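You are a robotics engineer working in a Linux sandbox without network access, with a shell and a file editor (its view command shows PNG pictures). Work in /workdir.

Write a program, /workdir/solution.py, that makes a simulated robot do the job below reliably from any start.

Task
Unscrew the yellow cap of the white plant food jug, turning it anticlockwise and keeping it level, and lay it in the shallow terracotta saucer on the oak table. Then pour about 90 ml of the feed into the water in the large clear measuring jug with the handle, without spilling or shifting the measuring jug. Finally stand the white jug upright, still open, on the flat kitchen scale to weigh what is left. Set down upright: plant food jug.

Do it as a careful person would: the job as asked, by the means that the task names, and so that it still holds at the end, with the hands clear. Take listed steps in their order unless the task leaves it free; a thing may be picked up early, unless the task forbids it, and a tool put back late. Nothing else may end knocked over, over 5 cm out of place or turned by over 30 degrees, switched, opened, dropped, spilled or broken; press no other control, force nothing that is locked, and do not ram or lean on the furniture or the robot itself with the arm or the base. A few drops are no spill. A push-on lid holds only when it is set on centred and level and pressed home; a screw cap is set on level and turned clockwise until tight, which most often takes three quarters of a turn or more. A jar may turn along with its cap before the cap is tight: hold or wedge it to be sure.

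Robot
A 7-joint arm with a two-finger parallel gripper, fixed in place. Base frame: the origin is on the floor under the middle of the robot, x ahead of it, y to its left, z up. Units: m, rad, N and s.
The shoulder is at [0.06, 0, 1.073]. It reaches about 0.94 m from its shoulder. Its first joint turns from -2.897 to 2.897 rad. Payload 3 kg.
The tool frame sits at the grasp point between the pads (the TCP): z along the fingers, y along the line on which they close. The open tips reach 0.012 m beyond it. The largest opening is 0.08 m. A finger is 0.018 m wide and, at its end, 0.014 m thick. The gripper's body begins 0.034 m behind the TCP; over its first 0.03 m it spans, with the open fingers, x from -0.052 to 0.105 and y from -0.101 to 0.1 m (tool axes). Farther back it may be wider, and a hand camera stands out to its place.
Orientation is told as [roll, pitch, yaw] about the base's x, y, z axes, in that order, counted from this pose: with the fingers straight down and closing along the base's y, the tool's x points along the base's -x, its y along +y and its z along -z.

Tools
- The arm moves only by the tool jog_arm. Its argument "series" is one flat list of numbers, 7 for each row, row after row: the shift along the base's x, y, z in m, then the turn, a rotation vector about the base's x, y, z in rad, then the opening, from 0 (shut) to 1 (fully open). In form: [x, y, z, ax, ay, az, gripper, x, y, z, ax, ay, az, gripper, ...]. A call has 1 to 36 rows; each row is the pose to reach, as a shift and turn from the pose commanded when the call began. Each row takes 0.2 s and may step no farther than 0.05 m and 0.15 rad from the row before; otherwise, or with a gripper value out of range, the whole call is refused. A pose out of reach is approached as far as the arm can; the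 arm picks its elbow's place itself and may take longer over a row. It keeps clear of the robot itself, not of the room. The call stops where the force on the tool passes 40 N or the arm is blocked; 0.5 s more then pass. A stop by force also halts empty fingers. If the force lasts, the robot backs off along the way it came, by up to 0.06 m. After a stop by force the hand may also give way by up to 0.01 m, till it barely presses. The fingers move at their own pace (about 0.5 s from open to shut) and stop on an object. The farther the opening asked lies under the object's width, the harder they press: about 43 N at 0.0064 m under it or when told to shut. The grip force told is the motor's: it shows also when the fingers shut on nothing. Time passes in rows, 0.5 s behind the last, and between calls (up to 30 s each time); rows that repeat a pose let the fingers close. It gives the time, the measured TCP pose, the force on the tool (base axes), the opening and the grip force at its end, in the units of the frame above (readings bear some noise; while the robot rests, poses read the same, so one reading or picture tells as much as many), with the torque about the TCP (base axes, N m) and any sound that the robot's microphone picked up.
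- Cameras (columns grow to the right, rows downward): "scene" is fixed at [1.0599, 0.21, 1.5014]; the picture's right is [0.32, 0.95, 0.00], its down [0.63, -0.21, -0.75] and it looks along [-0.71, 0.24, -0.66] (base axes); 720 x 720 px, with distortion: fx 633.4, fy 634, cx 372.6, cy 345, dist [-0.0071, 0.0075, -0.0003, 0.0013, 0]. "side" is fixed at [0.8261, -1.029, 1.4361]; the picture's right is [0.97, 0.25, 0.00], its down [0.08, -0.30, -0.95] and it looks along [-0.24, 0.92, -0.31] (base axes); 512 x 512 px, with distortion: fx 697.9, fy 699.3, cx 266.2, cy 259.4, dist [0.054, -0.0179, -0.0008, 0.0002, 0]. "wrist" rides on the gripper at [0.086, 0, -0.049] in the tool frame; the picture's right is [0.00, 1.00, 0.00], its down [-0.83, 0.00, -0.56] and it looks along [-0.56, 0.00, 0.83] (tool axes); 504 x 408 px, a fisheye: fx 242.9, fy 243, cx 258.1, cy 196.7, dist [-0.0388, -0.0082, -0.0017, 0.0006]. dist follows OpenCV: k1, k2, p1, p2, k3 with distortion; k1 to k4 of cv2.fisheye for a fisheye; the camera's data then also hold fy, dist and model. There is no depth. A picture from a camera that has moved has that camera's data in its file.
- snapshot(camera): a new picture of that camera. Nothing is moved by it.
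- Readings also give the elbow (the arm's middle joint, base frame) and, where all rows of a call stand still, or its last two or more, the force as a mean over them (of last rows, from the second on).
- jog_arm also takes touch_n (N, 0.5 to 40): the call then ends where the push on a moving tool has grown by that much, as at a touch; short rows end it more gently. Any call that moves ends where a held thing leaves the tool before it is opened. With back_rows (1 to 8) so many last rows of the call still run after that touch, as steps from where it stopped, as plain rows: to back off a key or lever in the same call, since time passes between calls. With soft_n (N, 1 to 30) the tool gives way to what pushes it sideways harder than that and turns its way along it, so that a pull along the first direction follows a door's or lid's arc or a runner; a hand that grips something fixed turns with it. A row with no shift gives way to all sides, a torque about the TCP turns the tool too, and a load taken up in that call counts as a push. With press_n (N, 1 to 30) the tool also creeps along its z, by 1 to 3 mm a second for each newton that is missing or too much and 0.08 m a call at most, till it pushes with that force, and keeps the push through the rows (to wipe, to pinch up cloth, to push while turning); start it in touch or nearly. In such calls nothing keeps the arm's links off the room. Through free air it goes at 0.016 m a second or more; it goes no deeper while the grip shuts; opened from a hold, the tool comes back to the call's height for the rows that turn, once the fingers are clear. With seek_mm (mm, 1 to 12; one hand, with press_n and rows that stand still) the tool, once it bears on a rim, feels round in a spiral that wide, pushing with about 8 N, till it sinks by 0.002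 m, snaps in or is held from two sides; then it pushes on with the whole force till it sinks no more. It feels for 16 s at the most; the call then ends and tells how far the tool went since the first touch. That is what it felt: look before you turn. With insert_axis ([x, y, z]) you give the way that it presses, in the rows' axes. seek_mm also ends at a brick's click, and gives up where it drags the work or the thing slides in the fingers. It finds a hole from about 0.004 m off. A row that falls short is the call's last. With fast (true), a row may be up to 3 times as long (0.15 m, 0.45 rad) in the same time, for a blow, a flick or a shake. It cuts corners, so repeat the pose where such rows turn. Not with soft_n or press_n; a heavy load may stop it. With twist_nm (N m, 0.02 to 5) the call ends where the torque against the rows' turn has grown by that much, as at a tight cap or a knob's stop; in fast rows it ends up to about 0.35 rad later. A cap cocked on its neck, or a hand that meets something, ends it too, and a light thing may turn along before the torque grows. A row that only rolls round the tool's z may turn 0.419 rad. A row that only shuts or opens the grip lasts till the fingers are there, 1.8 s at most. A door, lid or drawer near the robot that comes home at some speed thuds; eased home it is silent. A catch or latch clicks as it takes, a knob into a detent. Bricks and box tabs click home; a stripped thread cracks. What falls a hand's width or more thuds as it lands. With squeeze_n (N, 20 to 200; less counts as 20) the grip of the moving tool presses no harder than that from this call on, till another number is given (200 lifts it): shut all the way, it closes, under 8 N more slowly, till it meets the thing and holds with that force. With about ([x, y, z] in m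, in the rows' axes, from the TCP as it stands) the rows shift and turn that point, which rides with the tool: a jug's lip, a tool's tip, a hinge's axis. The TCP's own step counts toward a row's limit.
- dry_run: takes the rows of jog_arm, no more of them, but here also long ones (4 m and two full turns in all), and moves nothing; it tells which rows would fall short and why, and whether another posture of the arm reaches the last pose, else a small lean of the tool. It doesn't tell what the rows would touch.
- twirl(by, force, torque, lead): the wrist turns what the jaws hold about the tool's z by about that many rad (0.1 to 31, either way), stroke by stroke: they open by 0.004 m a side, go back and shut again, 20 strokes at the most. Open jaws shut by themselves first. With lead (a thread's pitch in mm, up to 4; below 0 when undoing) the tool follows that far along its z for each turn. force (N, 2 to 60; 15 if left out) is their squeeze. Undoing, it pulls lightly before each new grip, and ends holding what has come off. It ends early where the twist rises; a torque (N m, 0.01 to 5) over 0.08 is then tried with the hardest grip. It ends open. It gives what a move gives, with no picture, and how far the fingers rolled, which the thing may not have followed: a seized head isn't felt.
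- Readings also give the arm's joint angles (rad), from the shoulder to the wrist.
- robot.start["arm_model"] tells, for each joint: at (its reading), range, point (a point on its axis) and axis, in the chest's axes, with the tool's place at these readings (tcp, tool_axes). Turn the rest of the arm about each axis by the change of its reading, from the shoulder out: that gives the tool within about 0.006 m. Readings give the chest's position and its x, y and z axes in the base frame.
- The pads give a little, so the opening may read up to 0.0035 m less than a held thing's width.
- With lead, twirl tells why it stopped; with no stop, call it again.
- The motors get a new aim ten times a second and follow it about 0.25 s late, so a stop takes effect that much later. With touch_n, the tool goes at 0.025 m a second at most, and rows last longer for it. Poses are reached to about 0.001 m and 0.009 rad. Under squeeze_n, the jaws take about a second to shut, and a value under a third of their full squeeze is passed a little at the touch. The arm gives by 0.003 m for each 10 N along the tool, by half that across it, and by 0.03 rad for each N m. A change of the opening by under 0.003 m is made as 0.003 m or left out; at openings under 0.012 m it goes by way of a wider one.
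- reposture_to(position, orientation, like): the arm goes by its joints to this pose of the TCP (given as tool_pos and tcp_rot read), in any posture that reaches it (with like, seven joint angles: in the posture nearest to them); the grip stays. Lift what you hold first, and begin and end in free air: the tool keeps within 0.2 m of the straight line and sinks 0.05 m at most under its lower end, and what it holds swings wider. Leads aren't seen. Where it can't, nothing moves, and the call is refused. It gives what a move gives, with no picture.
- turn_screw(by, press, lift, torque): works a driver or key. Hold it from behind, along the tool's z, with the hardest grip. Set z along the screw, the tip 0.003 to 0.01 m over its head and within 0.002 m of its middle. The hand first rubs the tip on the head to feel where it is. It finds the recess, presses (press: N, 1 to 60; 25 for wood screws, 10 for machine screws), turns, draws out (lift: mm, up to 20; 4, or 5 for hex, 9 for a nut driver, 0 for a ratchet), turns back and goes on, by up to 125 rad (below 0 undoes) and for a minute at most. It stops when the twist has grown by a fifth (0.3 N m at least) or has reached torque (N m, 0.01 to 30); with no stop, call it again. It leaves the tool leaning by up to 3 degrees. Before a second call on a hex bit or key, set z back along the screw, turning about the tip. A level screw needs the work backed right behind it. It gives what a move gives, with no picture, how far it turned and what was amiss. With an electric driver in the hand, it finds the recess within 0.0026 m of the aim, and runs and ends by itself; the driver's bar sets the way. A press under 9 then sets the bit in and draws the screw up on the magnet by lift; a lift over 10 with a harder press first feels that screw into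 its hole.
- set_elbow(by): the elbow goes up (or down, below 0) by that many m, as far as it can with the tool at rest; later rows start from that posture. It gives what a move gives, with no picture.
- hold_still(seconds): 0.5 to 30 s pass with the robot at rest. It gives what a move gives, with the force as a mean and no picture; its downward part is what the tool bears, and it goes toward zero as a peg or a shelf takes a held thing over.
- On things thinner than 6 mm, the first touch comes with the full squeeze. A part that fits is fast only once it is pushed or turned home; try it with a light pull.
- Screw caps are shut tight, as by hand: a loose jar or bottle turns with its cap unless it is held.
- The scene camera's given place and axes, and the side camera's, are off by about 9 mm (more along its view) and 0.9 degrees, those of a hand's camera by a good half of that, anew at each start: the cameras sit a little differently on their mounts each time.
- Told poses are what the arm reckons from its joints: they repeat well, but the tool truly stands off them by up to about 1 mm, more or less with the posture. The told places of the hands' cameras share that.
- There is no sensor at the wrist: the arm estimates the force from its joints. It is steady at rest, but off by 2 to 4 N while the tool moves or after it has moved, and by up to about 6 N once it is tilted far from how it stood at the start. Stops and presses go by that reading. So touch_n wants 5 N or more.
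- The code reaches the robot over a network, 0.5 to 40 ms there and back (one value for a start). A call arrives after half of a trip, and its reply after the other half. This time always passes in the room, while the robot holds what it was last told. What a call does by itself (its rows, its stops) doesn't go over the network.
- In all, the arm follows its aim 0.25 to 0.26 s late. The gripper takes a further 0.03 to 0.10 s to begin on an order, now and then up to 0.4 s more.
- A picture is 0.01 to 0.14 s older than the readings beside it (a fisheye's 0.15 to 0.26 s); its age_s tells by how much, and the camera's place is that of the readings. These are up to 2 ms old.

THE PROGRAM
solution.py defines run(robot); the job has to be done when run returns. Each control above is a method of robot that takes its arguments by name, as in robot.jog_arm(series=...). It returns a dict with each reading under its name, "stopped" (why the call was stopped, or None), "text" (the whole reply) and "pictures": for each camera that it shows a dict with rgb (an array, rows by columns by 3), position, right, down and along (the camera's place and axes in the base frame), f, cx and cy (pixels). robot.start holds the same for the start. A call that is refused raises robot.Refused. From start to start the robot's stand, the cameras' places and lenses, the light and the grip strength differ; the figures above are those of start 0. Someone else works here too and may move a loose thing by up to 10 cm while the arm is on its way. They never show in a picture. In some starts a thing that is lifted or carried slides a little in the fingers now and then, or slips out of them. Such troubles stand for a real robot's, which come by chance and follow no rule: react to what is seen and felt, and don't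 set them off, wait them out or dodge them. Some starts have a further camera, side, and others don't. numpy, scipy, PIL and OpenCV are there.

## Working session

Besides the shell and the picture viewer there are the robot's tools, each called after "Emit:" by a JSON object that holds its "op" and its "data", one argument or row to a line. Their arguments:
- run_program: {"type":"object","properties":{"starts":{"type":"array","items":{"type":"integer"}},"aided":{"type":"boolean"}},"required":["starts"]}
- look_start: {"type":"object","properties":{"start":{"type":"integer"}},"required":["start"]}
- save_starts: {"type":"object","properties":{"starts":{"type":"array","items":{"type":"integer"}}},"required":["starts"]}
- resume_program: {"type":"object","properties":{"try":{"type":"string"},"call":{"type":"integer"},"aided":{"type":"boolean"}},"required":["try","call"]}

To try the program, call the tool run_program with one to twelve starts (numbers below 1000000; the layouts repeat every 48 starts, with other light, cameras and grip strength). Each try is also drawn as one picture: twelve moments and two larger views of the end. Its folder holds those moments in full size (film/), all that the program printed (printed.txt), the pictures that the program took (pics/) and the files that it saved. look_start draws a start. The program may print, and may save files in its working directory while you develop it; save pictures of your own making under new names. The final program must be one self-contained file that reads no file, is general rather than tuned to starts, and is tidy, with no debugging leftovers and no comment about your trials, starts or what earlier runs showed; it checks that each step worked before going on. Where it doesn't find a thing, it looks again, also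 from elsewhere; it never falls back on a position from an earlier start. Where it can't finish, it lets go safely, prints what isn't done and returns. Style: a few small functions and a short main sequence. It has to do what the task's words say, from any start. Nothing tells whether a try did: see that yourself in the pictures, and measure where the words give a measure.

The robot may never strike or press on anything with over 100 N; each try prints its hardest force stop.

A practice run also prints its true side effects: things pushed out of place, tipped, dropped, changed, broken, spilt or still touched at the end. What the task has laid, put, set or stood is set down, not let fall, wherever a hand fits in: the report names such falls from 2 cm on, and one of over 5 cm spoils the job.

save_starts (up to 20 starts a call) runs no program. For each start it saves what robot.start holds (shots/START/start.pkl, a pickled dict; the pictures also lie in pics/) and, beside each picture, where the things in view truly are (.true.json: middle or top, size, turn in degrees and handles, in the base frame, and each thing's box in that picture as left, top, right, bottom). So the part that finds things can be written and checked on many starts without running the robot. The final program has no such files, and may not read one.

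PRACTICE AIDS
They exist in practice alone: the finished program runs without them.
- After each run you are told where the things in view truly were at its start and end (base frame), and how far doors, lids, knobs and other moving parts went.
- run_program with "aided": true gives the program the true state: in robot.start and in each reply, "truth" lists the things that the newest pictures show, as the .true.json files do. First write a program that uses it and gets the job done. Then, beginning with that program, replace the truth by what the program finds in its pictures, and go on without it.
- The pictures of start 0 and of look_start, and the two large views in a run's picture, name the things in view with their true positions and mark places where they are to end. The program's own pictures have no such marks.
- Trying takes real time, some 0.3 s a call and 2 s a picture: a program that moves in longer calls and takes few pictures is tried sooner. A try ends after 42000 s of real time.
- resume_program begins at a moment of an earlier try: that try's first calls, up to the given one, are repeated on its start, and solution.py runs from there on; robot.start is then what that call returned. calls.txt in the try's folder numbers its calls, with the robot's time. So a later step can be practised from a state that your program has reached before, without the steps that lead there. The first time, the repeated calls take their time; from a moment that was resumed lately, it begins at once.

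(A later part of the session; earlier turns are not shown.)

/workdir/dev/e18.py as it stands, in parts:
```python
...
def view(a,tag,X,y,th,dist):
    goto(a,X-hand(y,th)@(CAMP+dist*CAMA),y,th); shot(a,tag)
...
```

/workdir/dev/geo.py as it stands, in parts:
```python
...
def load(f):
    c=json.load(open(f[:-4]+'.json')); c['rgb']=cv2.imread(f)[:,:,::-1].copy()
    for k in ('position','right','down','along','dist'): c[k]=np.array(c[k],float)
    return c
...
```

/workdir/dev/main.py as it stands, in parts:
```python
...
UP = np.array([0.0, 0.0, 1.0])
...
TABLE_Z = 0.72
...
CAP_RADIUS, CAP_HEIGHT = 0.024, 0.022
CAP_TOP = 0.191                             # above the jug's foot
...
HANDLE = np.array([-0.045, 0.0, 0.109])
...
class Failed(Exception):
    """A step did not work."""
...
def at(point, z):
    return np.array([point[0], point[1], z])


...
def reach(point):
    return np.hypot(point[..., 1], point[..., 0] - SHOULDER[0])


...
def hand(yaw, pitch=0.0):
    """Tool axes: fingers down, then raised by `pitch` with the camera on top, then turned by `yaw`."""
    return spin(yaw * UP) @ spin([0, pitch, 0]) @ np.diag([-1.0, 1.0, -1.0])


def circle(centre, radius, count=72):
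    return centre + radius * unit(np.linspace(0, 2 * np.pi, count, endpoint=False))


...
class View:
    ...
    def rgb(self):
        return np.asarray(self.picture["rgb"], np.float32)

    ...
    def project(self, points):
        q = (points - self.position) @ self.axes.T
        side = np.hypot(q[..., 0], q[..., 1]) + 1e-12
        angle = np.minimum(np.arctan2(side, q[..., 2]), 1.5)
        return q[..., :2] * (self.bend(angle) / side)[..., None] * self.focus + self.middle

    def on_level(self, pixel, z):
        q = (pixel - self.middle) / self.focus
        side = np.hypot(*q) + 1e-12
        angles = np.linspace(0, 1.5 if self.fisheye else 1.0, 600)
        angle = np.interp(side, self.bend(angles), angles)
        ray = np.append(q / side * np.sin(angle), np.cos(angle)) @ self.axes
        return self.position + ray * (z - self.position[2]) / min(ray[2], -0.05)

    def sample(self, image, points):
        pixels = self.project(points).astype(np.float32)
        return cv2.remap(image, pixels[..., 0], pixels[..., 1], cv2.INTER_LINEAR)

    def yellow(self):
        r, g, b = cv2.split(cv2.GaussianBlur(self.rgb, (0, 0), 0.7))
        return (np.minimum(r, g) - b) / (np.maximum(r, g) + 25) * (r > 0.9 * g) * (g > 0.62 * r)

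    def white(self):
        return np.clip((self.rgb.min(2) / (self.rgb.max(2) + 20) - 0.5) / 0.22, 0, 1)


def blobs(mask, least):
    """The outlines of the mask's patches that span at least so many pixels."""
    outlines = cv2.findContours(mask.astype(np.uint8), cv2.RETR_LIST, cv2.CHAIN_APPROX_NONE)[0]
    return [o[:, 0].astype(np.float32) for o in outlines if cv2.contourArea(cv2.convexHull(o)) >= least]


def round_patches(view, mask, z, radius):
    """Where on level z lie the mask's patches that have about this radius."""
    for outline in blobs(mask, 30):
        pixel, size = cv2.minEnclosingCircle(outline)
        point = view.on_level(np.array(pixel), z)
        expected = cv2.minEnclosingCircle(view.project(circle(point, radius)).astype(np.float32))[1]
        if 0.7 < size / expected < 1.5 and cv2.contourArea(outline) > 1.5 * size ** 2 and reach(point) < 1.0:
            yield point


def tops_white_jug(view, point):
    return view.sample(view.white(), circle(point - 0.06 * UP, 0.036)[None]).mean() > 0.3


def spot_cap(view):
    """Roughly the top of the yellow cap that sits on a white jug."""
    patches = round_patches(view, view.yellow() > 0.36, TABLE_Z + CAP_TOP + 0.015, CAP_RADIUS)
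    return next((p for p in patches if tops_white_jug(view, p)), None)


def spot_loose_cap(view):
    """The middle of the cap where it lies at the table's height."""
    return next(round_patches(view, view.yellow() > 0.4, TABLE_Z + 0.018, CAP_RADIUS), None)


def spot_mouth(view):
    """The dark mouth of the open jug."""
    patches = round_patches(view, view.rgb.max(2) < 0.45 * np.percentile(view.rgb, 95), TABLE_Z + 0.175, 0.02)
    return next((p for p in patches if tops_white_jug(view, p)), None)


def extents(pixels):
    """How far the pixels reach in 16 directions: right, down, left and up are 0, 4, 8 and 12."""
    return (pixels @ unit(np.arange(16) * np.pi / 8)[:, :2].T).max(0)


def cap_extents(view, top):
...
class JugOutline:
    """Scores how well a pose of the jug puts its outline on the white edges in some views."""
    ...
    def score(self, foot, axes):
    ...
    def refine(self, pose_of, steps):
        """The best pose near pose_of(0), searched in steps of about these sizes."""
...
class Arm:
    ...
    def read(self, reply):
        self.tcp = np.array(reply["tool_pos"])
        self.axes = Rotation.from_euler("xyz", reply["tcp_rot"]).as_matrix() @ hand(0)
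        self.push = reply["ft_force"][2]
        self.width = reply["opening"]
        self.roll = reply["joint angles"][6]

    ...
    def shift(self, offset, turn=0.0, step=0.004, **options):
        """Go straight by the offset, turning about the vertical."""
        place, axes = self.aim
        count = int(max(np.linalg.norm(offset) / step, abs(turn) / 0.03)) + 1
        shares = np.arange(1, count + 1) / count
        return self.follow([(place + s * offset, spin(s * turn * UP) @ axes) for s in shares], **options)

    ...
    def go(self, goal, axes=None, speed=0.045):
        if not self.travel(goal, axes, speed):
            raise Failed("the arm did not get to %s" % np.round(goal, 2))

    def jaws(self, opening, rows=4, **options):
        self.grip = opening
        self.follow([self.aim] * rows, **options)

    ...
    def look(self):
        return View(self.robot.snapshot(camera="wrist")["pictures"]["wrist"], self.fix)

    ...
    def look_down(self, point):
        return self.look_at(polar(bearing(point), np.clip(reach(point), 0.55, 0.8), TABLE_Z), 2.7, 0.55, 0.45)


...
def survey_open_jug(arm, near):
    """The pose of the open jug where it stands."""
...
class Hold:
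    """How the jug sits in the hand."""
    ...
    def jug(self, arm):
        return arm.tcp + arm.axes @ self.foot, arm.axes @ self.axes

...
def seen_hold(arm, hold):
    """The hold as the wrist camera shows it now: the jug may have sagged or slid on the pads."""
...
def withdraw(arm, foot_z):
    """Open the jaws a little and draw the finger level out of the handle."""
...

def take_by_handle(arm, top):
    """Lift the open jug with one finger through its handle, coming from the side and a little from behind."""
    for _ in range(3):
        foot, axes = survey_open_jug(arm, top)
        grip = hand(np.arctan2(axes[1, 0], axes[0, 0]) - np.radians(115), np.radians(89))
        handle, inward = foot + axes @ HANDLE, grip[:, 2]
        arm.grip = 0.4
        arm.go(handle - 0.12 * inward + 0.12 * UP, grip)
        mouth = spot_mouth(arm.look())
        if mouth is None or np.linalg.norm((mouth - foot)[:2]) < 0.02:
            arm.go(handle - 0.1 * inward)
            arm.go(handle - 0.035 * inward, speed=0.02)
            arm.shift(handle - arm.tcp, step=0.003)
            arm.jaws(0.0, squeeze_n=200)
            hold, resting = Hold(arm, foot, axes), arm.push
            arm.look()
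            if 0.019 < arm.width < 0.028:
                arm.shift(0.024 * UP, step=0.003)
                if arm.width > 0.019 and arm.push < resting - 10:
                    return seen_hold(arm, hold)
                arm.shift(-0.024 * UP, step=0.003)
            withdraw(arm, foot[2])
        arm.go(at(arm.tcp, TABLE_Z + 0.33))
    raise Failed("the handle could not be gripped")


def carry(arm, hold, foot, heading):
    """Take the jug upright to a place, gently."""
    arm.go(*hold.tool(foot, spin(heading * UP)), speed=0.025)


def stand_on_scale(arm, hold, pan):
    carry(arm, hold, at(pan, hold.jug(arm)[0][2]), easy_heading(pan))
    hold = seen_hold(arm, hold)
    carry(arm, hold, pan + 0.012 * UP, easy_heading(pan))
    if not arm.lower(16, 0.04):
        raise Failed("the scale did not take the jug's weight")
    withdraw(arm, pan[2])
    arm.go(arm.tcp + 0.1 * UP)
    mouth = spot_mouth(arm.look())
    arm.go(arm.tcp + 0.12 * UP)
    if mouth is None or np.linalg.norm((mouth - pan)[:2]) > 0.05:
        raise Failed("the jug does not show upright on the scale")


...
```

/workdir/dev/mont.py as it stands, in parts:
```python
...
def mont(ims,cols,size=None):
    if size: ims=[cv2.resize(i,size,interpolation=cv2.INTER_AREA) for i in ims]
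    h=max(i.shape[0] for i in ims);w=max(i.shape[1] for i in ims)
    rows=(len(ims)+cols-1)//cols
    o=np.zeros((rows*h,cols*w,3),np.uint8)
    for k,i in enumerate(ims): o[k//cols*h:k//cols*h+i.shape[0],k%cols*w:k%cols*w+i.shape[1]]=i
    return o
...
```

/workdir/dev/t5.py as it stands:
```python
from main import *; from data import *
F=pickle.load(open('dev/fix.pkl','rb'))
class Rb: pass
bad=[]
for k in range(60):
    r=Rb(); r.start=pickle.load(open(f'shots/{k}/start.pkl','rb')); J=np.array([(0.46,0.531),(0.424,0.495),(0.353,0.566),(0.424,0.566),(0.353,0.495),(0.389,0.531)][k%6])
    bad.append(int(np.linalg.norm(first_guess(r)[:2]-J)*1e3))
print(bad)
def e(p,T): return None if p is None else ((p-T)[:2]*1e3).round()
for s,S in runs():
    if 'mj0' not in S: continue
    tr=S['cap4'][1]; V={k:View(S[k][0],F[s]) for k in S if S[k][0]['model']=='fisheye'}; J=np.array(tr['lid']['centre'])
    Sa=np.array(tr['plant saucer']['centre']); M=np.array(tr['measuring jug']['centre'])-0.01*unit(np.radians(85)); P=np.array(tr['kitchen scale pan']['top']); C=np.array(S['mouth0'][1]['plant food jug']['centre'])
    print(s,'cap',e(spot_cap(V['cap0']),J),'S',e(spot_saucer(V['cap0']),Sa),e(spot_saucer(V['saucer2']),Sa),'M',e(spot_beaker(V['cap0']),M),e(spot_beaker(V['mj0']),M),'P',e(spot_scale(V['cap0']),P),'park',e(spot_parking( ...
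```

View /workdir/view/m.png

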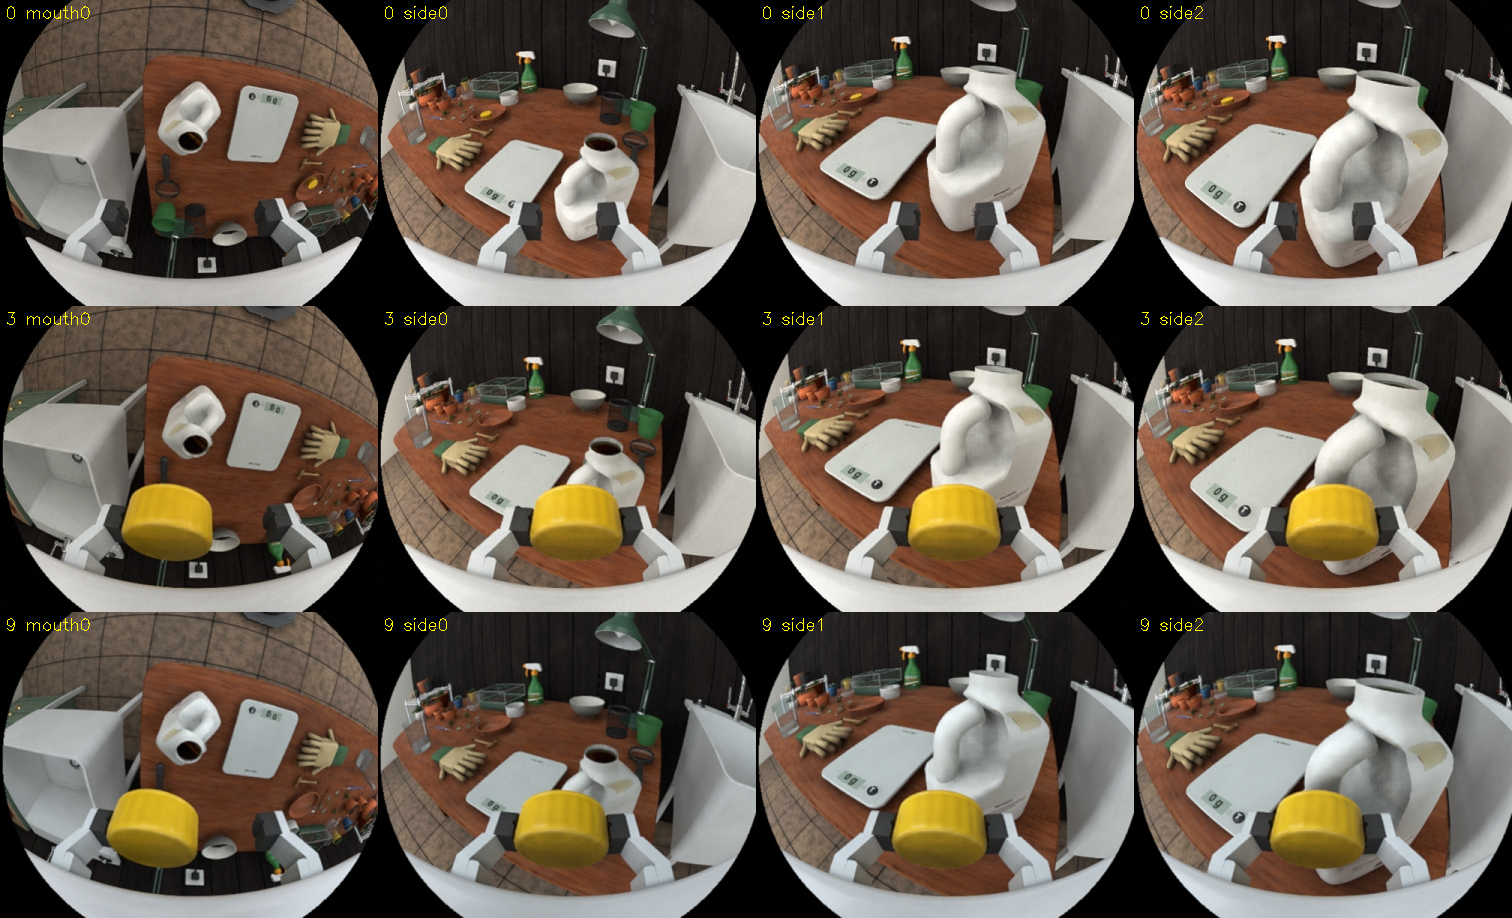

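```bash
cd /workdir; python3 - <<'E'
import re
s=open('dev/main.py').read()
old=s[s.index('def round_patches'):s.index('def extents')]
new='''def round_patches(view, mask, z, radius):
    """Where on level z, over the table, lie the mask's patches of about this radius; the most central first."""
    found = []
    for outline in blobs(mask, 30):
        pixel, size = cv2.minEnclosingCircle(outline)
        point = view.on_level(np.array(pixel), z)
        expected = cv2.minEnclosingCircle(view.project(circle(point, radius)).astype(np.float32))[1]
        r, g, b = view.sample(view.rgb, circle(at(point, TABLE_Z), 0.13)[None])[0].T
        if (0.7 < size / expected < 1.5 and cv2.contourArea(outline) > 1.5 * size ** 2 and reach(point) < 1.0
                and np.mean(r - g > 0.27 * (r + 15)) > 0.2):
            found.append((np.linalg.norm(pixel - view.middle), point))
    return [point for _, point in sorted(found, key=lambda pair: pair[0])]


def tops_white_jug(view, point):
    return view.sample(view.white(), circle(point - 0.06 * UP, 0.036)[None]).mean() > 0.3


def spot_cap(view):
    """Roughly the top of the yellow cap that sits on a white jug."""
    patches = round_patches(view, view.yellow() > 0.36, TABLE_Z + CAP_TOP + 0.015, CAP_RADIUS)
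    return next((p for p in patches if tops_white_jug(view, p)), None)


def spot_loose_cap(view):
    """The middle of the cap where it lies at the table's height."""
    return next(iter(round_patches(view, view.yellow() > 0.4, TABLE_Z + 0.018, CAP_RADIUS)), None)


def spot_mouth(view):
    """The dark mouth of the open jug."""
    patches = round_patches(view, view.rgb.max(2) < 0.45 * np.percentile(view.rgb, 95), TABLE_Z + 0.18, 0.02)
    return next((p for p in patches if tops_white_jug(view, p)), None)


'''
s=s.replace(old,new)
open('dev/main.py','w').write(s)
E
PYTHONPATH=$PYTHONPATH:dev python3 dev/t5.py
```

```text
[5, 38, 3, 29, 3, 43, 6, 12, 46, 21, 43, 14, 13, 23, 16, 8, 6, 40, 13, 25, 18, 33, 34, 5, 17, 37, 15, 11, 5, 20, 72, 113, 76, 98, 45, 51, 130, 86, 63, 39, 23, 11, 143, 103, 66, 46, 68, 11, 63, 6, 38, 28, 4, 4, 29, 11, 23, 13, 8, 47]
0 cap [-2. -0.] S [-7.  1.] [5. 8.] M [-6. -9.] [-2. -2.] P [ 5. -1.] park [-14.  -9.] mouth [array([-3., -4.]), array([-2.,  3.]), None] loose [ -4. -13.]
1006 cap [-1.  1.] S [-5.  3.] [3. 3.] M [-12.   5.] [-1. -5.] P [-1.  1.] park [15. 15.] mouth [array([ 0., -6.]), array([0., 3.]), None] loose [ 1. -2.]
137 cap [-0. -2.] S [-2. -4.] [8. 8.] M [-1. -7.] [ 1. -5.] P [ 4. -7.] park [15. 16.] mouth [array([-4., -2.]), array([-1.,  1.]), None] loose [-116.   55.]
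16 cap [-1. -1.] S [-9. -3.] [2. 5.] M [-10.  -2.] [-1. -6.] P [-7. -1.] park [56. 25.] mouth [array([-6., -7.]), array([-1.,  4.]), None] loose [-5. -2.]
2 cap [ 1. -2.] S [8. 5.] [4. 4.] M [-1. -3.] [ 3. -1.] P [10. -7.] park [31. 30.] mouth [array([-1., -7.]), array([-1., -2.]), None] loose [21.  1.]
29 cap [-0. -1.] S [-3. -2.] [6. 5.] M [-3. -6.] [ 2. -7.] P [ 0. -4.] park [19. -1.] mouth [array([-3., -5.]), array([0., 4.]), array([-479.,  523.])] loose [-155. -206.]
3 cap [ 0. -0.] S [-1.  2.] [4. 3.] M [-3. -0.] [ 5. -3.] P [-0.  1.] park [-19. -15.] mouth [array([-4., -5.]), array([-1.,  3.]), None] loose None
9 cap [-0. -1.] S [ 3. -0.] [-0.  0.] M [ 4. -5.] [ 6. -6.] P [ 4. -6.] park [-20. -12.] mouth [array([-2., -5.]), array([-1.,  1.]), None] loose None
912345 cap [-0.  1.] S [2. 7.] [0. 0.] M [-3.  3.] [ 3. -4.] P [4. 1.] park [-17. -11.] mouth [array([-0., -2.]), array([1., 2.]), None] loose [ -9. -20.]
```

```bash
cd /workdir; python3 - <<'E'
s=open('dev/main.py').read()
old=s[s.index('def take_by_handle'):s.index('def carry(')]
new='''def still_stands(arm, foot, axes):
    """Whether the jug's outline shows where it was surveyed."""
    outline = JugOutline([arm.look()])
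    seen = outline.refine(lambda x: (foot + at(x, 0), axes), [0.004, 0.004])[0]
    print("still", (seen - foot) * 1e3, outline.score(seen, axes))
    return np.linalg.norm(seen - foot) < 0.008 and outline.score(seen, axes) > 60


def take_by_handle(arm, top):
    """Lift the open jug with one finger through its handle, coming from the side and a little from behind."""
    for _ in range(3):
        foot, axes = survey_open_jug(arm, top)
        grip = hand(np.arctan2(axes[1, 0], axes[0, 0]) - np.radians(115), np.radians(89))
        handle, inward = foot + axes @ HANDLE, grip[:, 2]
        arm.grip = 0.4
        arm.go(handle - 0.16 * inward + 0.13 * UP, grip)
        arm.go(handle - 0.13 * inward + 0.03 * UP)
        if still_stands(arm, foot, axes):
            arm.go(handle - 0.08 * inward)
            arm.go(handle - 0.035 * inward, speed=0.02)
            arm.shift(handle - arm.tcp, step=0.003)
            arm.jaws(0.0, squeeze_n=200)
            hold, resting = Hold(arm, foot, axes), arm.push
            arm.look()
            if 0.019 < arm.width < 0.028:
                arm.shift(0.024 * UP, step=0.003)
                if arm.width > 0.019 and arm.push < resting - 10:
                    return seen_hold(arm, hold)
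                arm.shift(-0.024 * UP, step=0.003)
            withdraw(arm, foot[2])
        arm.go(at(arm.tcp, TABLE_Z + 0.33))
    raise Failed("the handle could not be gripped")


'''
s=s.replace(old,new)
s=s.replace('''    arm.go(arm.tcp + 0.1 * UP)
    mouth = spot_mouth(arm.look())
    arm.go(arm.tcp + 0.12 * UP)
''','''    arm.go(at(arm.tcp, TABLE_Z + 0.33))
    mouth = spot_mouth(arm.look_down(pan))
''')
open('dev/main.py','w').write(s)
E
cat dev/main.py dev/wrap.py > solution.py; python3 -c "import solution"
```

```text
(no output)
```

Emit:
{"op": "run_program", "data": {
  "starts": [0,1,2,3,4,5],
  "aided": true
}}

```text
start 0: the program ran to its end; ended at 296 s after 174 calls; force stops 0; side effects: none; picture: runs/023_start0/film.png
truly, at the start (base frame, m): plant food jug middle [0.46, 0.531, 0.845], turned -45.0 degrees; measuring jug middle [0.235, 0.743, 0.792], turned 85.0 degrees; kitchen scale pan top [0.663, 0.38, 0.738], turned -45.0 degrees; lid middle [0.46, 0.531, 0.931], turned -45.0 degrees
truly, at the end (base frame, m): plant food jug middle [0.669, 0.375, 0.831], turned -166.0 degrees; measuring jug middle [0.235, 0.743, 0.792], turned 85.0 degrees; kitchen scale pan top [0.663, 0.38, 0.738], turned -45.0 degrees; kitchen scale tare button middle [0.629, 0.268, 0.739], slid to -0.0 (shut 0.0, open 0.002); kitchen scale middle [0.651, 0.368, 0.729], turned -45.0 degrees; right work glove middle [0.477, 0.546, 0.744], turned -38.0 degrees; left work glove middle [0.443, 0.52, 0.728], turned -45.0 degrees
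truly, parts that move: kitchen scale tare button slides from 0 (shut) to 2 (open) mm: -0 at the start, -0 to -0 on the way, -0 at the end
still [1.7079 1.6678 0.    ] 240.70938
Not finished: the arm did not get to [0.64 0.38 1.08]

start 1: the program ran to its end; ended at 262 s after 141 calls; force stops 0; side effects: spilled 35 ml or g; plant food is still touched; something was spilt; picture: runs/023_start1/film.png
truly, at the start (base frame, m): plant food jug middle [0.424, 0.495, 0.845], turned -45.0 degrees; measuring jug middle [0.199, 0.708, 0.792], turned 85.0 degrees; kitchen scale pan top [0.628, 0.345, 0.738], turned -45.0 degrees; lid middle [0.424, 0.496, 0.931], turned -45.0 degrees; right work glove middle [0.442, 0.511, 0.744], turned -38.0 degrees; left work glove middle [0.407, 0.484, 0.728], turned -45.0 degrees; kitchen scale middle [0.615, 0.332, 0.729], turned -45.0 degrees; wooden dibber middle [0.506, 0.602, 0.726], turned -45.0 degrees; kitchen scale tare button middle [0.593, 0.233, 0.739], slid to -0.0 (shut 0.0, open 0.002)
truly, at the end (base frame, m): plant food jug middle [0.716, 0.148, 0.864], turned 175.0 degrees; measuring jug middle [0.199, 0.708, 0.792], turned 85.0 degrees; kitchen scale pan top [0.628, 0.345, 0.738], turned -45.0 degrees; kitchen scale tare button middle [0.593, 0.233, 0.739], slid to -0.0 (shut 0.0, open 0.002); kitchen scale middle [0.615, 0.332, 0.729], turned -45.0 degrees
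truly, parts that move: kitchen scale tare button slides from 0 (shut) to 2 (open) mm: -0 at the start, -0 to -0 on the way, -0 at the end; small spray bottle trigger turns from 0 (shut) to 20 (open) degrees: -0 at the start, -0 to -0 on the way, -0 at the end
still [-1.1198  2.0759  0.    ] 245.34482
JUG TILTED ['run', 'run', 'shift', 'follow']

start 2: the program ran to its end; ended at 320 s after 174 calls; force stops 0; side effects: none; picture: runs/023_start2/film.png
truly, at the start (base frame, m): plant food jug middle [0.353, 0.566, 0.845], turned -45.0 degrees; measuring jug middle [0.128, 0.778, 0.792], turned 85.0 degrees; kitchen scale pan top [0.557, 0.416, 0.738], turned -45.0 degrees; lid middle [0.353, 0.566, 0.931], turned -45.0 degrees
truly, at the end (base frame, m): plant food jug middle [0.558, 0.42, 0.831], turned -147.0 degrees; measuring jug middle [0.128, 0.778, 0.792], turned 85.0 degrees; kitchen scale pan top [0.557, 0.416, 0.738], turned -45.0 degrees; kitchen scale tare button middle [0.522, 0.304, 0.739], slid to -0.0 (shut 0.0, open 0.002); kitchen scale middle [0.544, 0.403, 0.729], turned -45.0 degrees; right work glove middle [0.371, 0.582, 0.744], turned -38.0 degrees
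truly, parts that move: kitchen scale tare button slides from 0 (shut) to 2 (open) mm: -0 at the start, -0 to -0 on the way, -0 at the end
still [ 0.2596 -2.4971  0.    ] 225.09393
Not finished: the arm did not get to [0.53 0.41 1.08]

start 3: the program ran to its end; ended at 321 s after 174 calls; force stops 0; side effects: none; picture: runs/023_start3/film.png
truly, at the start (base frame, m): plant food jug middle [0.424, 0.566, 0.845], turned -45.0 degrees; measuring jug middle [0.199, 0.778, 0.792], turned 85.0 degrees; kitchen scale pan top [0.628, 0.416, 0.738], turned -45.0 degrees; lid middle [0.424, 0.566, 0.931], turned -45.0 degrees; kitchen scale tare button middle [0.593, 0.303, 0.739], slid to -0.0 (shut 0.0, open 0.002); right work glove middle [0.442, 0.582, 0.744], turned -38.0 degrees; left work glove middle [0.407, 0.555, 0.728], turned -45.0 degrees
truly, at the end (base frame, m): plant food jug middle [0.629, 0.412, 0.831], turned -153.0 degrees; measuring jug middle [0.199, 0.778, 0.792], turned 85.0 degrees; kitchen scale tare button middle [0.593, 0.303, 0.739], slid to -0.0 (shut 0.0, open 0.002); kitchen scale middle [0.615, 0.403, 0.729], turned -45.0 degrees; right work glove middle [0.442, 0.582, 0.744], turned -38.0 degrees
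truly, parts that move: kitchen scale tare button slides from 0 (shut) to 2 (open) mm: -0 at the start, -0 to -0 on the way, -0 at the end
still [2.7167 2.1088 0.    ] 227.19437
Not finished: the arm did not get to [0.6  0.41 1.08]

start 4: the program ran to its end; ended at 244 s after 130 calls; force stops 0; side effects: none; picture: runs/023_start4/film.png
truly, at the start (base frame, m): plant food jug middle [0.353, 0.495, 0.845], turned -45.0 degrees; measuring jug middle [0.128, 0.708, 0.792], turned 85.0 degrees; kitchen scale pan top [0.557, 0.345, 0.738], turned -45.0 degrees; lid middle [0.353, 0.496, 0.931], turned -45.0 degrees
truly, at the end (base frame, m): plant food jug middle [0.698, 0.257, 0.813], turned 179.0 degrees; measuring jug middle [0.128, 0.708, 0.792], turned 85.0 degrees; kitchen scale pan top [0.557, 0.345, 0.738], turned -45.0 degrees
truly, parts that move: kitchen scale tare button slides from 0 (shut) to 2 (open) mm: -0 at the start, -0 to -0 on the way, -0 at the end; small spray bottle trigger turns from 0 (shut) to 20 (open) degrees: -0 at the start, -0 to -0 on the way, -0 at the end
Not finished: the scale was not found

start 5: the program ran to its end; ended at 395 s after 227 calls; force stops 0; side effects: none; picture: runs/023_start5/film.png
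truly, at the start (base frame, m): plant food jug middle [0.389, 0.531, 0.845], turned -45.0 degrees; measuring jug middle [0.164, 0.743, 0.792], turned 85.0 degrees; kitchen scale pan top [0.593, 0.38, 0.738], turned -45.0 degrees; lid middle [0.389, 0.531, 0.931], turned -45.0 degrees
truly, at the end (base frame, m): plant food jug middle [0.596, 0.377, 0.831], turned -160.0 degrees; measuring jug middle [0.164, 0.743, 0.792], turned 85.0 degrees; kitchen scale pan top [0.593, 0.38, 0.738], turned -45.0 degrees; kitchen scale tare button middle [0.558, 0.268, 0.739], slid to -0.0 (shut 0.0, open 0.002); kitchen scale middle [0.58, 0.368, 0.729], turned -45.0 degrees; right work glove middle [0.407, 0.546, 0.744], turned -38.0 degrees; left work glove middle [0.372, 0.52, 0.728], turned -45.0 degrees
truly, parts that move: kitchen scale tare button slides from 0 (shut) to 2 (open) mm: -0 at the start, -0 to -0 on the way, -0 at the end; small spray bottle trigger turns from 0 (shut) to 20 (open) degrees: -0 at the start, -0 to -0 on the way, -0 at the end
still [1.4298 1.2832 0.    ] 308.8305
Not finished: the arm did not get to [0.57 0.37 1.08]
```

```bash
cd /workdir; cat > dev/lg.py <<'E'
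import sys,pickle,numpy as np
np.set_printoptions(precision=4,suppress=True,linewidth=220)
L=pickle.load(open(f'runs/{sys.argv[1]}/log.pkl','rb')); a,b=int(sys.argv[2]),int(sys.argv[3])
for e in L[a-1 if a>0 else a:b or None]:
    r=e['r']; j=e['truth'].get('plant food jug',{})
    print(e['n'],e['call'][:4],'/'.join(e['stack'][2:-1])[-42:],'t%.0f'%r['t'],np.array(r['tool_pos']),np.round(r['ft_force'],0),'w%.4f'%r['opening'],('jug %s tilt %s turn %s'%(j.get('centre'),j.get('tilt'),j.get('turn')) if e['call']=='snapshot' else ''),'real %.0f'%e['real'] if e['real']>5 else '')
E
cat > dev/lv.py <<'E'
import sys,pickle,cv2,numpy as np; from mont import mont
# lv.py cols scale run:selector ...   selector = call numbers a,b or function name
cols,sc=int(sys.argv[1]),float(sys.argv[2]); ims=[]
for arg in sys.argv[3:]:
    run,sel=arg.split(':'); L=pickle.load(open(f'runs/{run}/log.pkl','rb'))
    for e in L:
        if e['pic'] is not None and any(str(e['n'])==t or t in e['stack'] for t in sel.split(',')):
            im=cv2.resize(np.asarray(e['pic']['rgb'])[:,:,::-1].copy(),None,fx=sc,fy=sc,interpolation=cv2.INTER_CUBIC if sc>1 else cv2.INTER_AREA); cv2.putText(im,run+' %d'%e['n'],(5,18),0,0.55,(0,255,255),1); ims.append(im)
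cv2.imwrite('view/m.png',mont(ims,cols))
E
python3 dev/lg.py 023_start1 -16 0; cat runs/023_start1/slow.txt; ls -la runs/023_start1 | head -20
```

```text
126 snap take_by_handle/survey_open_jug/look_at t230 [0.7157 0.1011 1.05  ] [ 0.  0. -1.] w0.0684 jug [0.722, 0.149, 0.813] tilt 0 turn None 
127 jog_ y_handle/survey_open_jug/look_at/go/travel t235 [0.6477 0.146  1.0167] [-0. -0. -0.] w0.0684  real 6
128 snap take_by_handle/survey_open_jug/look_at t235 [0.6477 0.146  1.0167] [-0. -0. -0.] w0.0684 jug [0.722, 0.149, 0.813] tilt 0 turn None 
129 jog_ y_handle/survey_open_jug/look_at/go/travel t241 [0.7273 0.1244 1.0362] [ 1.  1. -0.] w0.0684  real 7
130 snap take_by_handle/survey_open_jug/look_at t241 [0.7273 0.1244 1.0362] [ 1.  1. -0.] w0.0684 jug [0.722, 0.149, 0.813] tilt 0 turn None 
131 jog_ take_by_handle/go/travel t246 [0.6032 0.0078 0.962 ] [ 1. -2.  0.] w0.0314  real 6
132 jog_ take_by_handle/go/travel t248 [0.6161 0.0338 0.8608] [ 1. -2. -0.] w0.0314  
133 snap take_by_handle/still_stands t248 [0.6161 0.0338 0.8608] [ 1. -2. -0.] w0.0314 jug [0.722, 0.149, 0.813] tilt 0 turn None 
134 jog_ take_by_handle/go/travel t250 [0.6388 0.0786 0.831 ] [ 1. -2.  0.] w0.0314  
135 jog_ take_by_handle/go/travel t252 [0.6601 0.119  0.8292] [ 1. -3.  1.] w0.0314  
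136 jog_ take_by_handle/shift t255 [0.6752 0.1484 0.8286] [-3. -5.  1.] w0.0314  
137 jog_ take_by_handle/jaws t256 [0.6752 0.1485 0.8287] [-0. -5.  1.] w0.0237  
138 snap take_by_handle t256 [0.6752 0.1485 0.8287] [-0. -5.  1.] w0.0237 jug [0.722, 0.15, 0.813] tilt 0 turn None 
139 jog_ take_by_handle/shift t259 [0.6759 0.1495 0.8526] [  1.  -3. -18.] w0.0237  
140 snap take_by_handle/seen_hold t259 [0.6759 0.1495 0.8526] [  1.  -3. -18.] w0.0237 jug [0.721, 0.147, 0.835] tilt 7 turn None 
141 jog_ shift t262 [0.6765 0.1495 0.8901] [ -0.  -3. -19.] w0.0296  real 39
35 jog_arm t=81.8 real=21
76 twirl t=169.1 real=43
141 jog_arm t=261.6 real=39
total 25776
drwxr-xr-x  4 agent agent     4096 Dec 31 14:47 .
drwxr-xr-x 53 agent agent     4096 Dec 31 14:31 ..
-rw-r--r--  1 agent agent     2698 Jan  1  1970 calls.txt
drwxr-xr-x  2 agent agent     4096 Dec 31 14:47 film
-rw-r--r--  1 agent agent  1302187 Jan  1  1970 film.png
-rw-r--r--  1 agent agent 25024453 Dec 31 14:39 log.pkl
drwxr-xr-x  2 agent agent     4096 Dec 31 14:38 pics
-rw-r--r--  1 agent agent       87 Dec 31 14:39 printed.txt
-rw-r--r--  1 agent agent       79 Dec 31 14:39 slow.txt
-rw-r--r--  1 agent agent    33582 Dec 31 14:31 solution.py
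```

View /workdir/runs/023_start1/film.png

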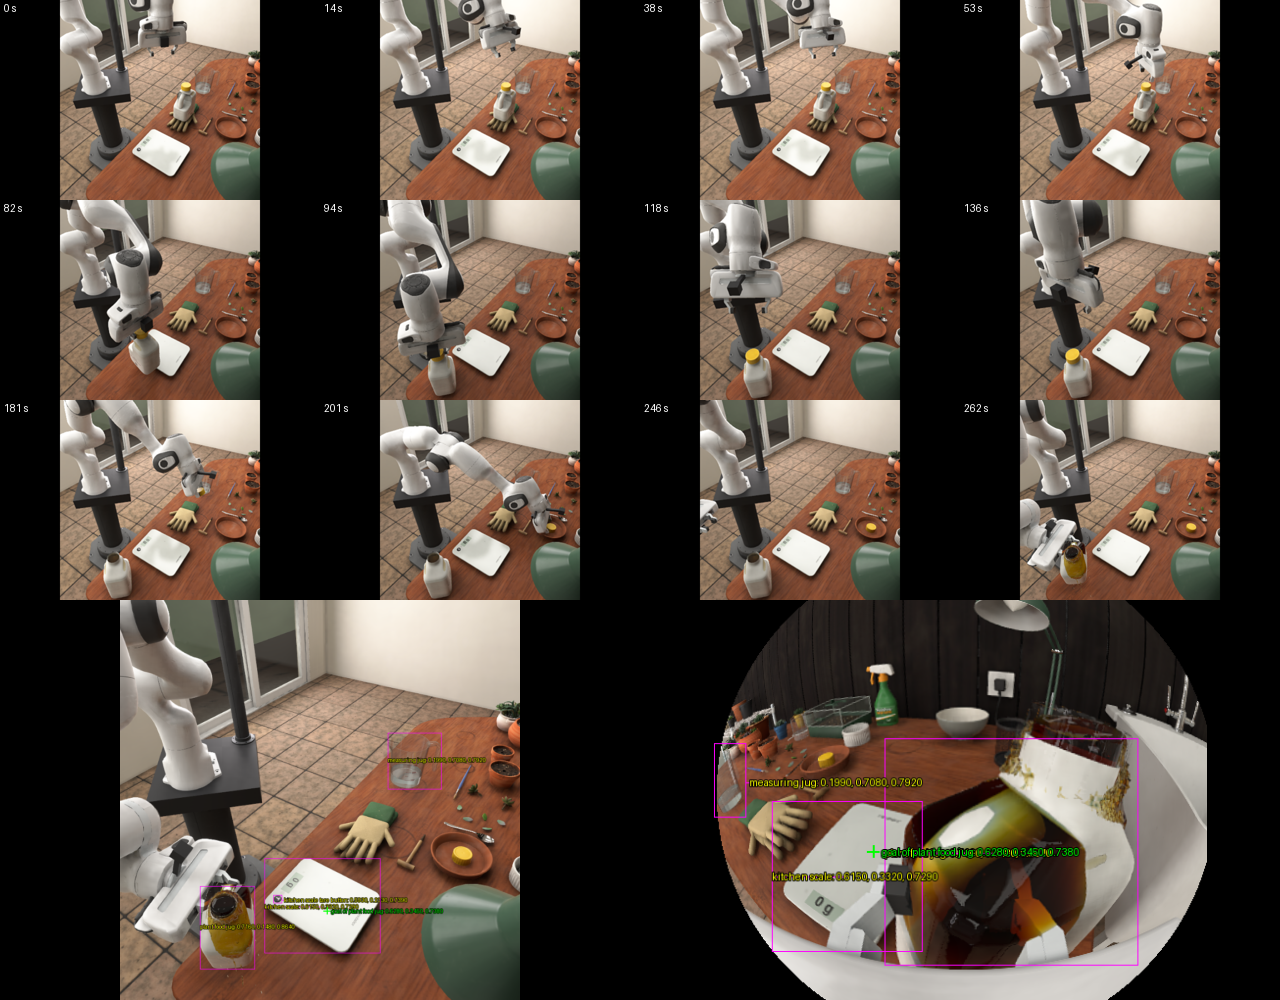

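```bash
cd /workdir; python3 - <<'E'
import pickle,numpy as np
np.set_printoptions(precision=3,suppress=True,linewidth=220)
for s in (0,1,2,3,5):
    L=pickle.load(open(f'runs/023_start{s}/log.pkl','rb'))
    print('start',s)
    k=[i for i,e in enumerate(L) if 'take_by_handle' in e['stack'] and 'jaws' in e['stack']][0]
    for e in L[k-1:k+22]:
        r=e['r']; j=e['truth']['plant food jug']
        if e['call']=='snapshot' or e['n']<=L[k]['n']+4: print(' ',e['n'],e['call'][:4],'/'.join(e['stack'][2:])[-36:],np.array(r['tool_pos']),'w',r['opening'],'F',r['grasp_force'],np.array(r['wrist_torque']),j['centre'],j['tilt'],{k:v for k,v in j.items() if 'turn' in k or k=='yaw'})
print(j)
E
```

```text
start 0
  138 jog_ take_by_handle/shift/follow [0.694 0.192 0.829] w 0.0318 F 0.0 [ 0.35 -0.12 -0.43] [0.741, 0.196, 0.813] 0 {'yaw': -178.0}
  139 jog_ take_by_handle/jaws/follow [0.695 0.192 0.829] w 0.0236 F 42.9 [ 0.12 -0.02 -0.49] [0.74, 0.196, 0.813] 0 {'yaw': -179.0}
  140 snap take_by_handle/look [0.695 0.192 0.829] w 0.0236 F 42.9 [ 0.12 -0.02 -0.49] [0.74, 0.196, 0.813] 0 {'yaw': -179.0}
  141 jog_ take_by_handle/shift/follow [0.695 0.193 0.853] w 0.0236 F 43.3 [ 0.11  0.57 -0.6 ] [0.74, 0.196, 0.836] 3 {'yaw': 180.0}
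  142 snap take_by_handle/seen_hold/look [0.695 0.193 0.853] w 0.0236 F 43.3 [ 0.11  0.57 -0.6 ] [0.74, 0.196, 0.836] 3 {'yaw': 180.0}
  143 jog_ shift/follow [0.695 0.193 0.892] w 0.0236 F 43.2 [ 0.16  0.68 -0.77] [0.739, 0.195, 0.875] 3 {'yaw': 180.0}
  146 snap pour/watch_beaker/look [0.429 0.563 0.895] w 0.0236 F 43.1 [-0.22  0.67 -0.13] [0.464, 0.592, 0.879] 5 {'yaw': -142.0}
  147 snap pour/seen_hold/look [0.429 0.563 0.895] w 0.0236 F 43.1 [-0.22  0.67 -0.13] [0.464, 0.592, 0.879] 5 {'yaw': -142.0}
  151 snap pour/do_pour/look [0.224 0.653 1.023] w 0.0236 F 43.2 [-0.03  0.3  -0.3 ] [0.231, 0.689, 0.993] 21 {'yaw': -103.0}
  155 snap pour/watch_beaker/look [0.43  0.563 0.896] w 0.0236 F 42.7 [-0.31  0.57 -0.37] [0.464, 0.592, 0.88] 5 {'yaw': -142.0}
  157 snap stand_on_scale/seen_hold/look [0.621 0.364 0.896] w 0.0236 F 43.2 [-0.03  0.77 -0.68] [0.664, 0.377, 0.88] 5 {'yaw': -166.0}
start 1
  136 jog_ take_by_handle/shift/follow [0.675 0.148 0.829] w 0.0314 F 0.0 [ 0.01 -0.12  0.13] [0.723, 0.15, 0.813] 0 {'yaw': 178.0}
  137 jog_ take_by_handle/jaws/follow [0.675 0.148 0.829] w 0.0237 F 38.0 [-0.06  0.07  0.17] [0.722, 0.15, 0.813] 0 {'yaw': 178.0}
  138 snap take_by_handle/look [0.675 0.148 0.829] w 0.0237 F 38.0 [-0.06  0.07  0.17] [0.722, 0.15, 0.813] 0 {'yaw': 178.0}
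  139 jog_ take_by_handle/shift/follow [0.676 0.149 0.853] w 0.0237 F 37.9 [0.05 0.92 0.24] [0.721, 0.147, 0.836] 7 {'yaw': 175.0}
  140 snap take_by_handle/seen_hold/look [0.676 0.149 0.853] w 0.0237 F 37.9 [0.05 0.92 0.24] [0.721, 0.147, 0.835] 7 {'yaw': 175.0}
  141 jog_ shift/follow [0.676 0.149 0.89 ] w 0.0296 F 37.2 [-0.16  0.93  0.38] [0.716, 0.147, 0.864] 18 {'yaw': 175.0}
start 2
  137 jog_ take_by_handle/shift/follow [0.637 0.283 0.829] w 0.0326 F 0.1 [-0.36  0.07  0.51] [0.683, 0.287, 0.813] 0 {'yaw': -179.0}
  138 jog_ take_by_handle/jaws/follow [0.637 0.282 0.829] w 0.0234 F 48.5 [-0.15 -0.07  0.5 ] [0.682, 0.287, 0.813] 0 {'yaw': -180.0}
  139 snap take_by_handle/look [0.637 0.282 0.829] w 0.0234 F 48.5 [-0.15 -0.07  0.5 ] [0.682, 0.287, 0.813] 0 {'yaw': -180.0}
  140 jog_ take_by_handle/shift/follow [0.637 0.283 0.853] w 0.0237 F 49.3 [-0.17  0.75  0.77] [0.682, 0.286, 0.836] 2 {'yaw': 180.0}
  141 snap take_by_handle/seen_hold/look [0.637 0.283 0.853] w 0.0237 F 49.3 [-0.17  0.75  0.77] [0.682, 0.286, 0.836] 2 {'yaw': 180.0}
  142 jog_ shift/follow [0.637 0.282 0.893] w 0.0237 F 48.8 [-0.32  0.76  0.56] [0.682, 0.286, 0.876] 2 {'yaw': 180.0}
  145 snap pour/watch_beaker/look [0.354 0.627 0.893] w 0.0237 F 49.1 [-0.48  0.4   0.62] [0.381, 0.664, 0.878] 1 {'yaw': -131.0}
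  146 snap pour/seen_hold/look [0.354 0.627 0.893] w 0.0237 F 49.1 [-0.48  0.4   0.62] [0.381, 0.664, 0.878] 1 {'yaw': -131.0}
  150 snap pour/do_pour/look [0.131 0.688 1.022] w 0.0237 F 48.8 [-0.46 -0.32  0.18] [0.128, 0.725, 0.993] 18 {'yaw': -92.0}
  154 snap pour/watch_beaker/look [0.353 0.627 0.894] w 0.0237 F 48.9 [-0.74  0.41  0.62] [0.38, 0.664, 0.879] 2 {'yaw': -131.0}
  156 snap stand_on_scale/seen_hold/look [0.52  0.393 0.893] w 0.0237 F 48.7 [-0.45  0.56  0.51] [0.559, 0.416, 0.879] 2 {'yaw': -155.0}
start 3
  137 jog_ take_by_handle/shift/follow [0.651 0.241 0.83 ] w 0.0315 F 0.0 [ 0.15 -0.25 -0.15] [0.697, 0.247, 0.813] 0 {'yaw': -175.0}
  138 jog_ take_by_handle/jaws/follow [0.651 0.241 0.829] w 0.0237 F 42.0 [ 0.15 -0.14 -0.13] [0.696, 0.247, 0.813] 0 {'yaw': -176.0}
  139 snap take_by_handle/look [0.651 0.241 0.829] w 0.0237 F 42.0 [ 0.15 -0.14 -0.13] [0.696, 0.247, 0.813] 0 {'yaw': -176.0}
  140 jog_ take_by_handle/shift/follow [0.651 0.242 0.852] w 0.0237 F 41.9 [-0.1   0.55  0.01] [0.696, 0.248, 0.836] 1 {'yaw': -176.0}
  141 snap take_by_handle/seen_hold/look [0.651 0.242 0.852] w 0.0237 F 41.9 [-0.1   0.55  0.01] [0.696, 0.248, 0.836] 1 {'yaw': -176.0}
  142 jog_ shift/follow [0.652 0.242 0.892] w 0.0237 F 41.8 [-0.09  0.55 -0.12] [0.696, 0.248, 0.876] 2 {'yaw': -176.0}
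  145 snap pour/watch_beaker/look [0.414 0.604 0.894] w 0.0237 F 41.9 [-0.5   0.39  0.03] [0.443, 0.637, 0.878] 3 {'yaw': -134.0}
  146 snap pour/seen_hold/look [0.414 0.604 0.894] w 0.0237 F 41.9 [-0.5   0.39  0.03] [0.443, 0.637, 0.878] 3 {'yaw': -134.0}
  150 snap pour/do_pour/look [0.196 0.686 1.023] w 0.0237 F 42.3 [-0.56  0.22 -0.2 ] [0.195, 0.722, 0.993] 20 {'yaw': -95.0}
  154 snap pour/watch_beaker/look [0.414 0.603 0.896] w 0.0237 F 42.0 [-0.57  0.52 -0.01] [0.443, 0.637, 0.88] 1 {'yaw': -134.0}
  156 snap stand_on_scale/seen_hold/look [0.586 0.393 0.895] w 0.0237 F 42.4 [-0.58  0.61 -0.02] [0.626, 0.414, 0.88] 0 {'yaw': -156.0}
start 5
  191 jog_ take_by_handle/shift/follow [0.668 0.186 0.829] w 0.0333 F 0.1 [ 0.09  0.29 -0.08] [0.715, 0.191, 0.813] 0 {'yaw': -179.0}
  192 jog_ take_by_handle/jaws/follow [0.669 0.186 0.829] w 0.0234 F 49.3 [0.16 0.31 0.  ] [0.713, 0.191, 0.813] 0 {'yaw': -180.0}
  193 snap take_by_handle/look [0.669 0.186 0.829] w 0.0234 F 49.3 [0.16 0.31 0.  ] [0.713, 0.191, 0.813] 0 {'yaw': -180.0}
  194 jog_ take_by_handle/shift/follow [0.669 0.187 0.852] w 0.0237 F 48.5 [ 0.27  1.15 -0.08] [0.713, 0.19, 0.835] 2 {'yaw': 179.0}
  195 snap take_by_handle/seen_hold/look [0.669 0.187 0.852] w 0.0237 F 48.5 [ 0.27  1.15 -0.08] [0.713, 0.19, 0.835] 3 {'yaw': 179.0}
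  196 jog_ shift/follow [0.669 0.187 0.892] w 0.0237 F 48.8 [ 0.27  1.23 -0.01] [0.713, 0.19, 0.875] 3 {'yaw': 179.0}
  199 snap pour/watch_beaker/look [0.372 0.583 0.897] w 0.0237 F 48.7 [-0.17  0.99 -0.03] [0.402, 0.615, 0.881] 1 {'yaw': -139.0}
  200 snap pour/seen_hold/look [0.372 0.583 0.897] w 0.0237 F 48.7 [-0.17  0.99 -0.03] [0.402, 0.615, 0.881] 1 {'yaw': -139.0}
  204 snap pour/do_pour/look [0.163 0.653 1.022] w 0.0237 F 48.9 [-0.39  0.52  0.01] [0.165, 0.69, 0.992] 20 {'yaw': -100.0}
  208 snap pour/watch_beaker/look [0.371 0.583 0.895] w 0.0237 F 48.9 [-0.21  1.15  0.2 ] [0.402, 0.616, 0.88] 1 {'yaw': -139.0}
  210 snap stand_on_scale/seen_hold/look [0.552 0.359 0.895] w 0.0237 F 48.7 [-0.01  1.3   0.23] [0.593, 0.375, 0.88] 1 {'yaw': -165.0}
{'name': 'plant food jug', 'centre': [0.593, 0.375, 0.84], 'size': [0.119, 0.083, 0.187], 'yaw': -165.0, 'tilt': 1, 'foot_top_z': [0.746, 0.934], 'handles': [[0.551, 0.364, 0.854]]}
```

```bash
cd /workdir; ls runs/023_start1/film runs/023_start1/pics | tail -30; tail -8 runs/023_start1/calls.txt; PYTHONPATH=$PYTHONPATH:dev python3 dev/lv.py 3 1 023_start1:138,140 023_start0:seen_hold 023_start5:seen_hold
```

```text
107_wrist.json
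107_wrist.png
131_wrist.json
131_wrist.png
134_wrist.json
134_wrist.png
136_wrist.json
136_wrist.png
139_wrist.json
139_wrist.png
141_wrist.json
141_wrist.png
143_wrist.json
143_wrist.png
145_wrist.json
145_wrist.png
147_wrist.json
147_wrist.png
150_wrist.json
150_wrist.png
152_wrist.json
152_wrist.png
154_wrist.json
154_wrist.png
158_wrist.json
158_wrist.png
163_wrist.json
163_wrist.png
165_wrist.json
165_wrist.png
134 249.8 s jog_arm
135 251.8 s jog_arm
136 254.8 s jog_arm
137 256.3 s jog_arm
138 256.3 s snapshot
139 258.7 s jog_arm
140 258.7 s snapshot
141 261.6 s jog_arm
```

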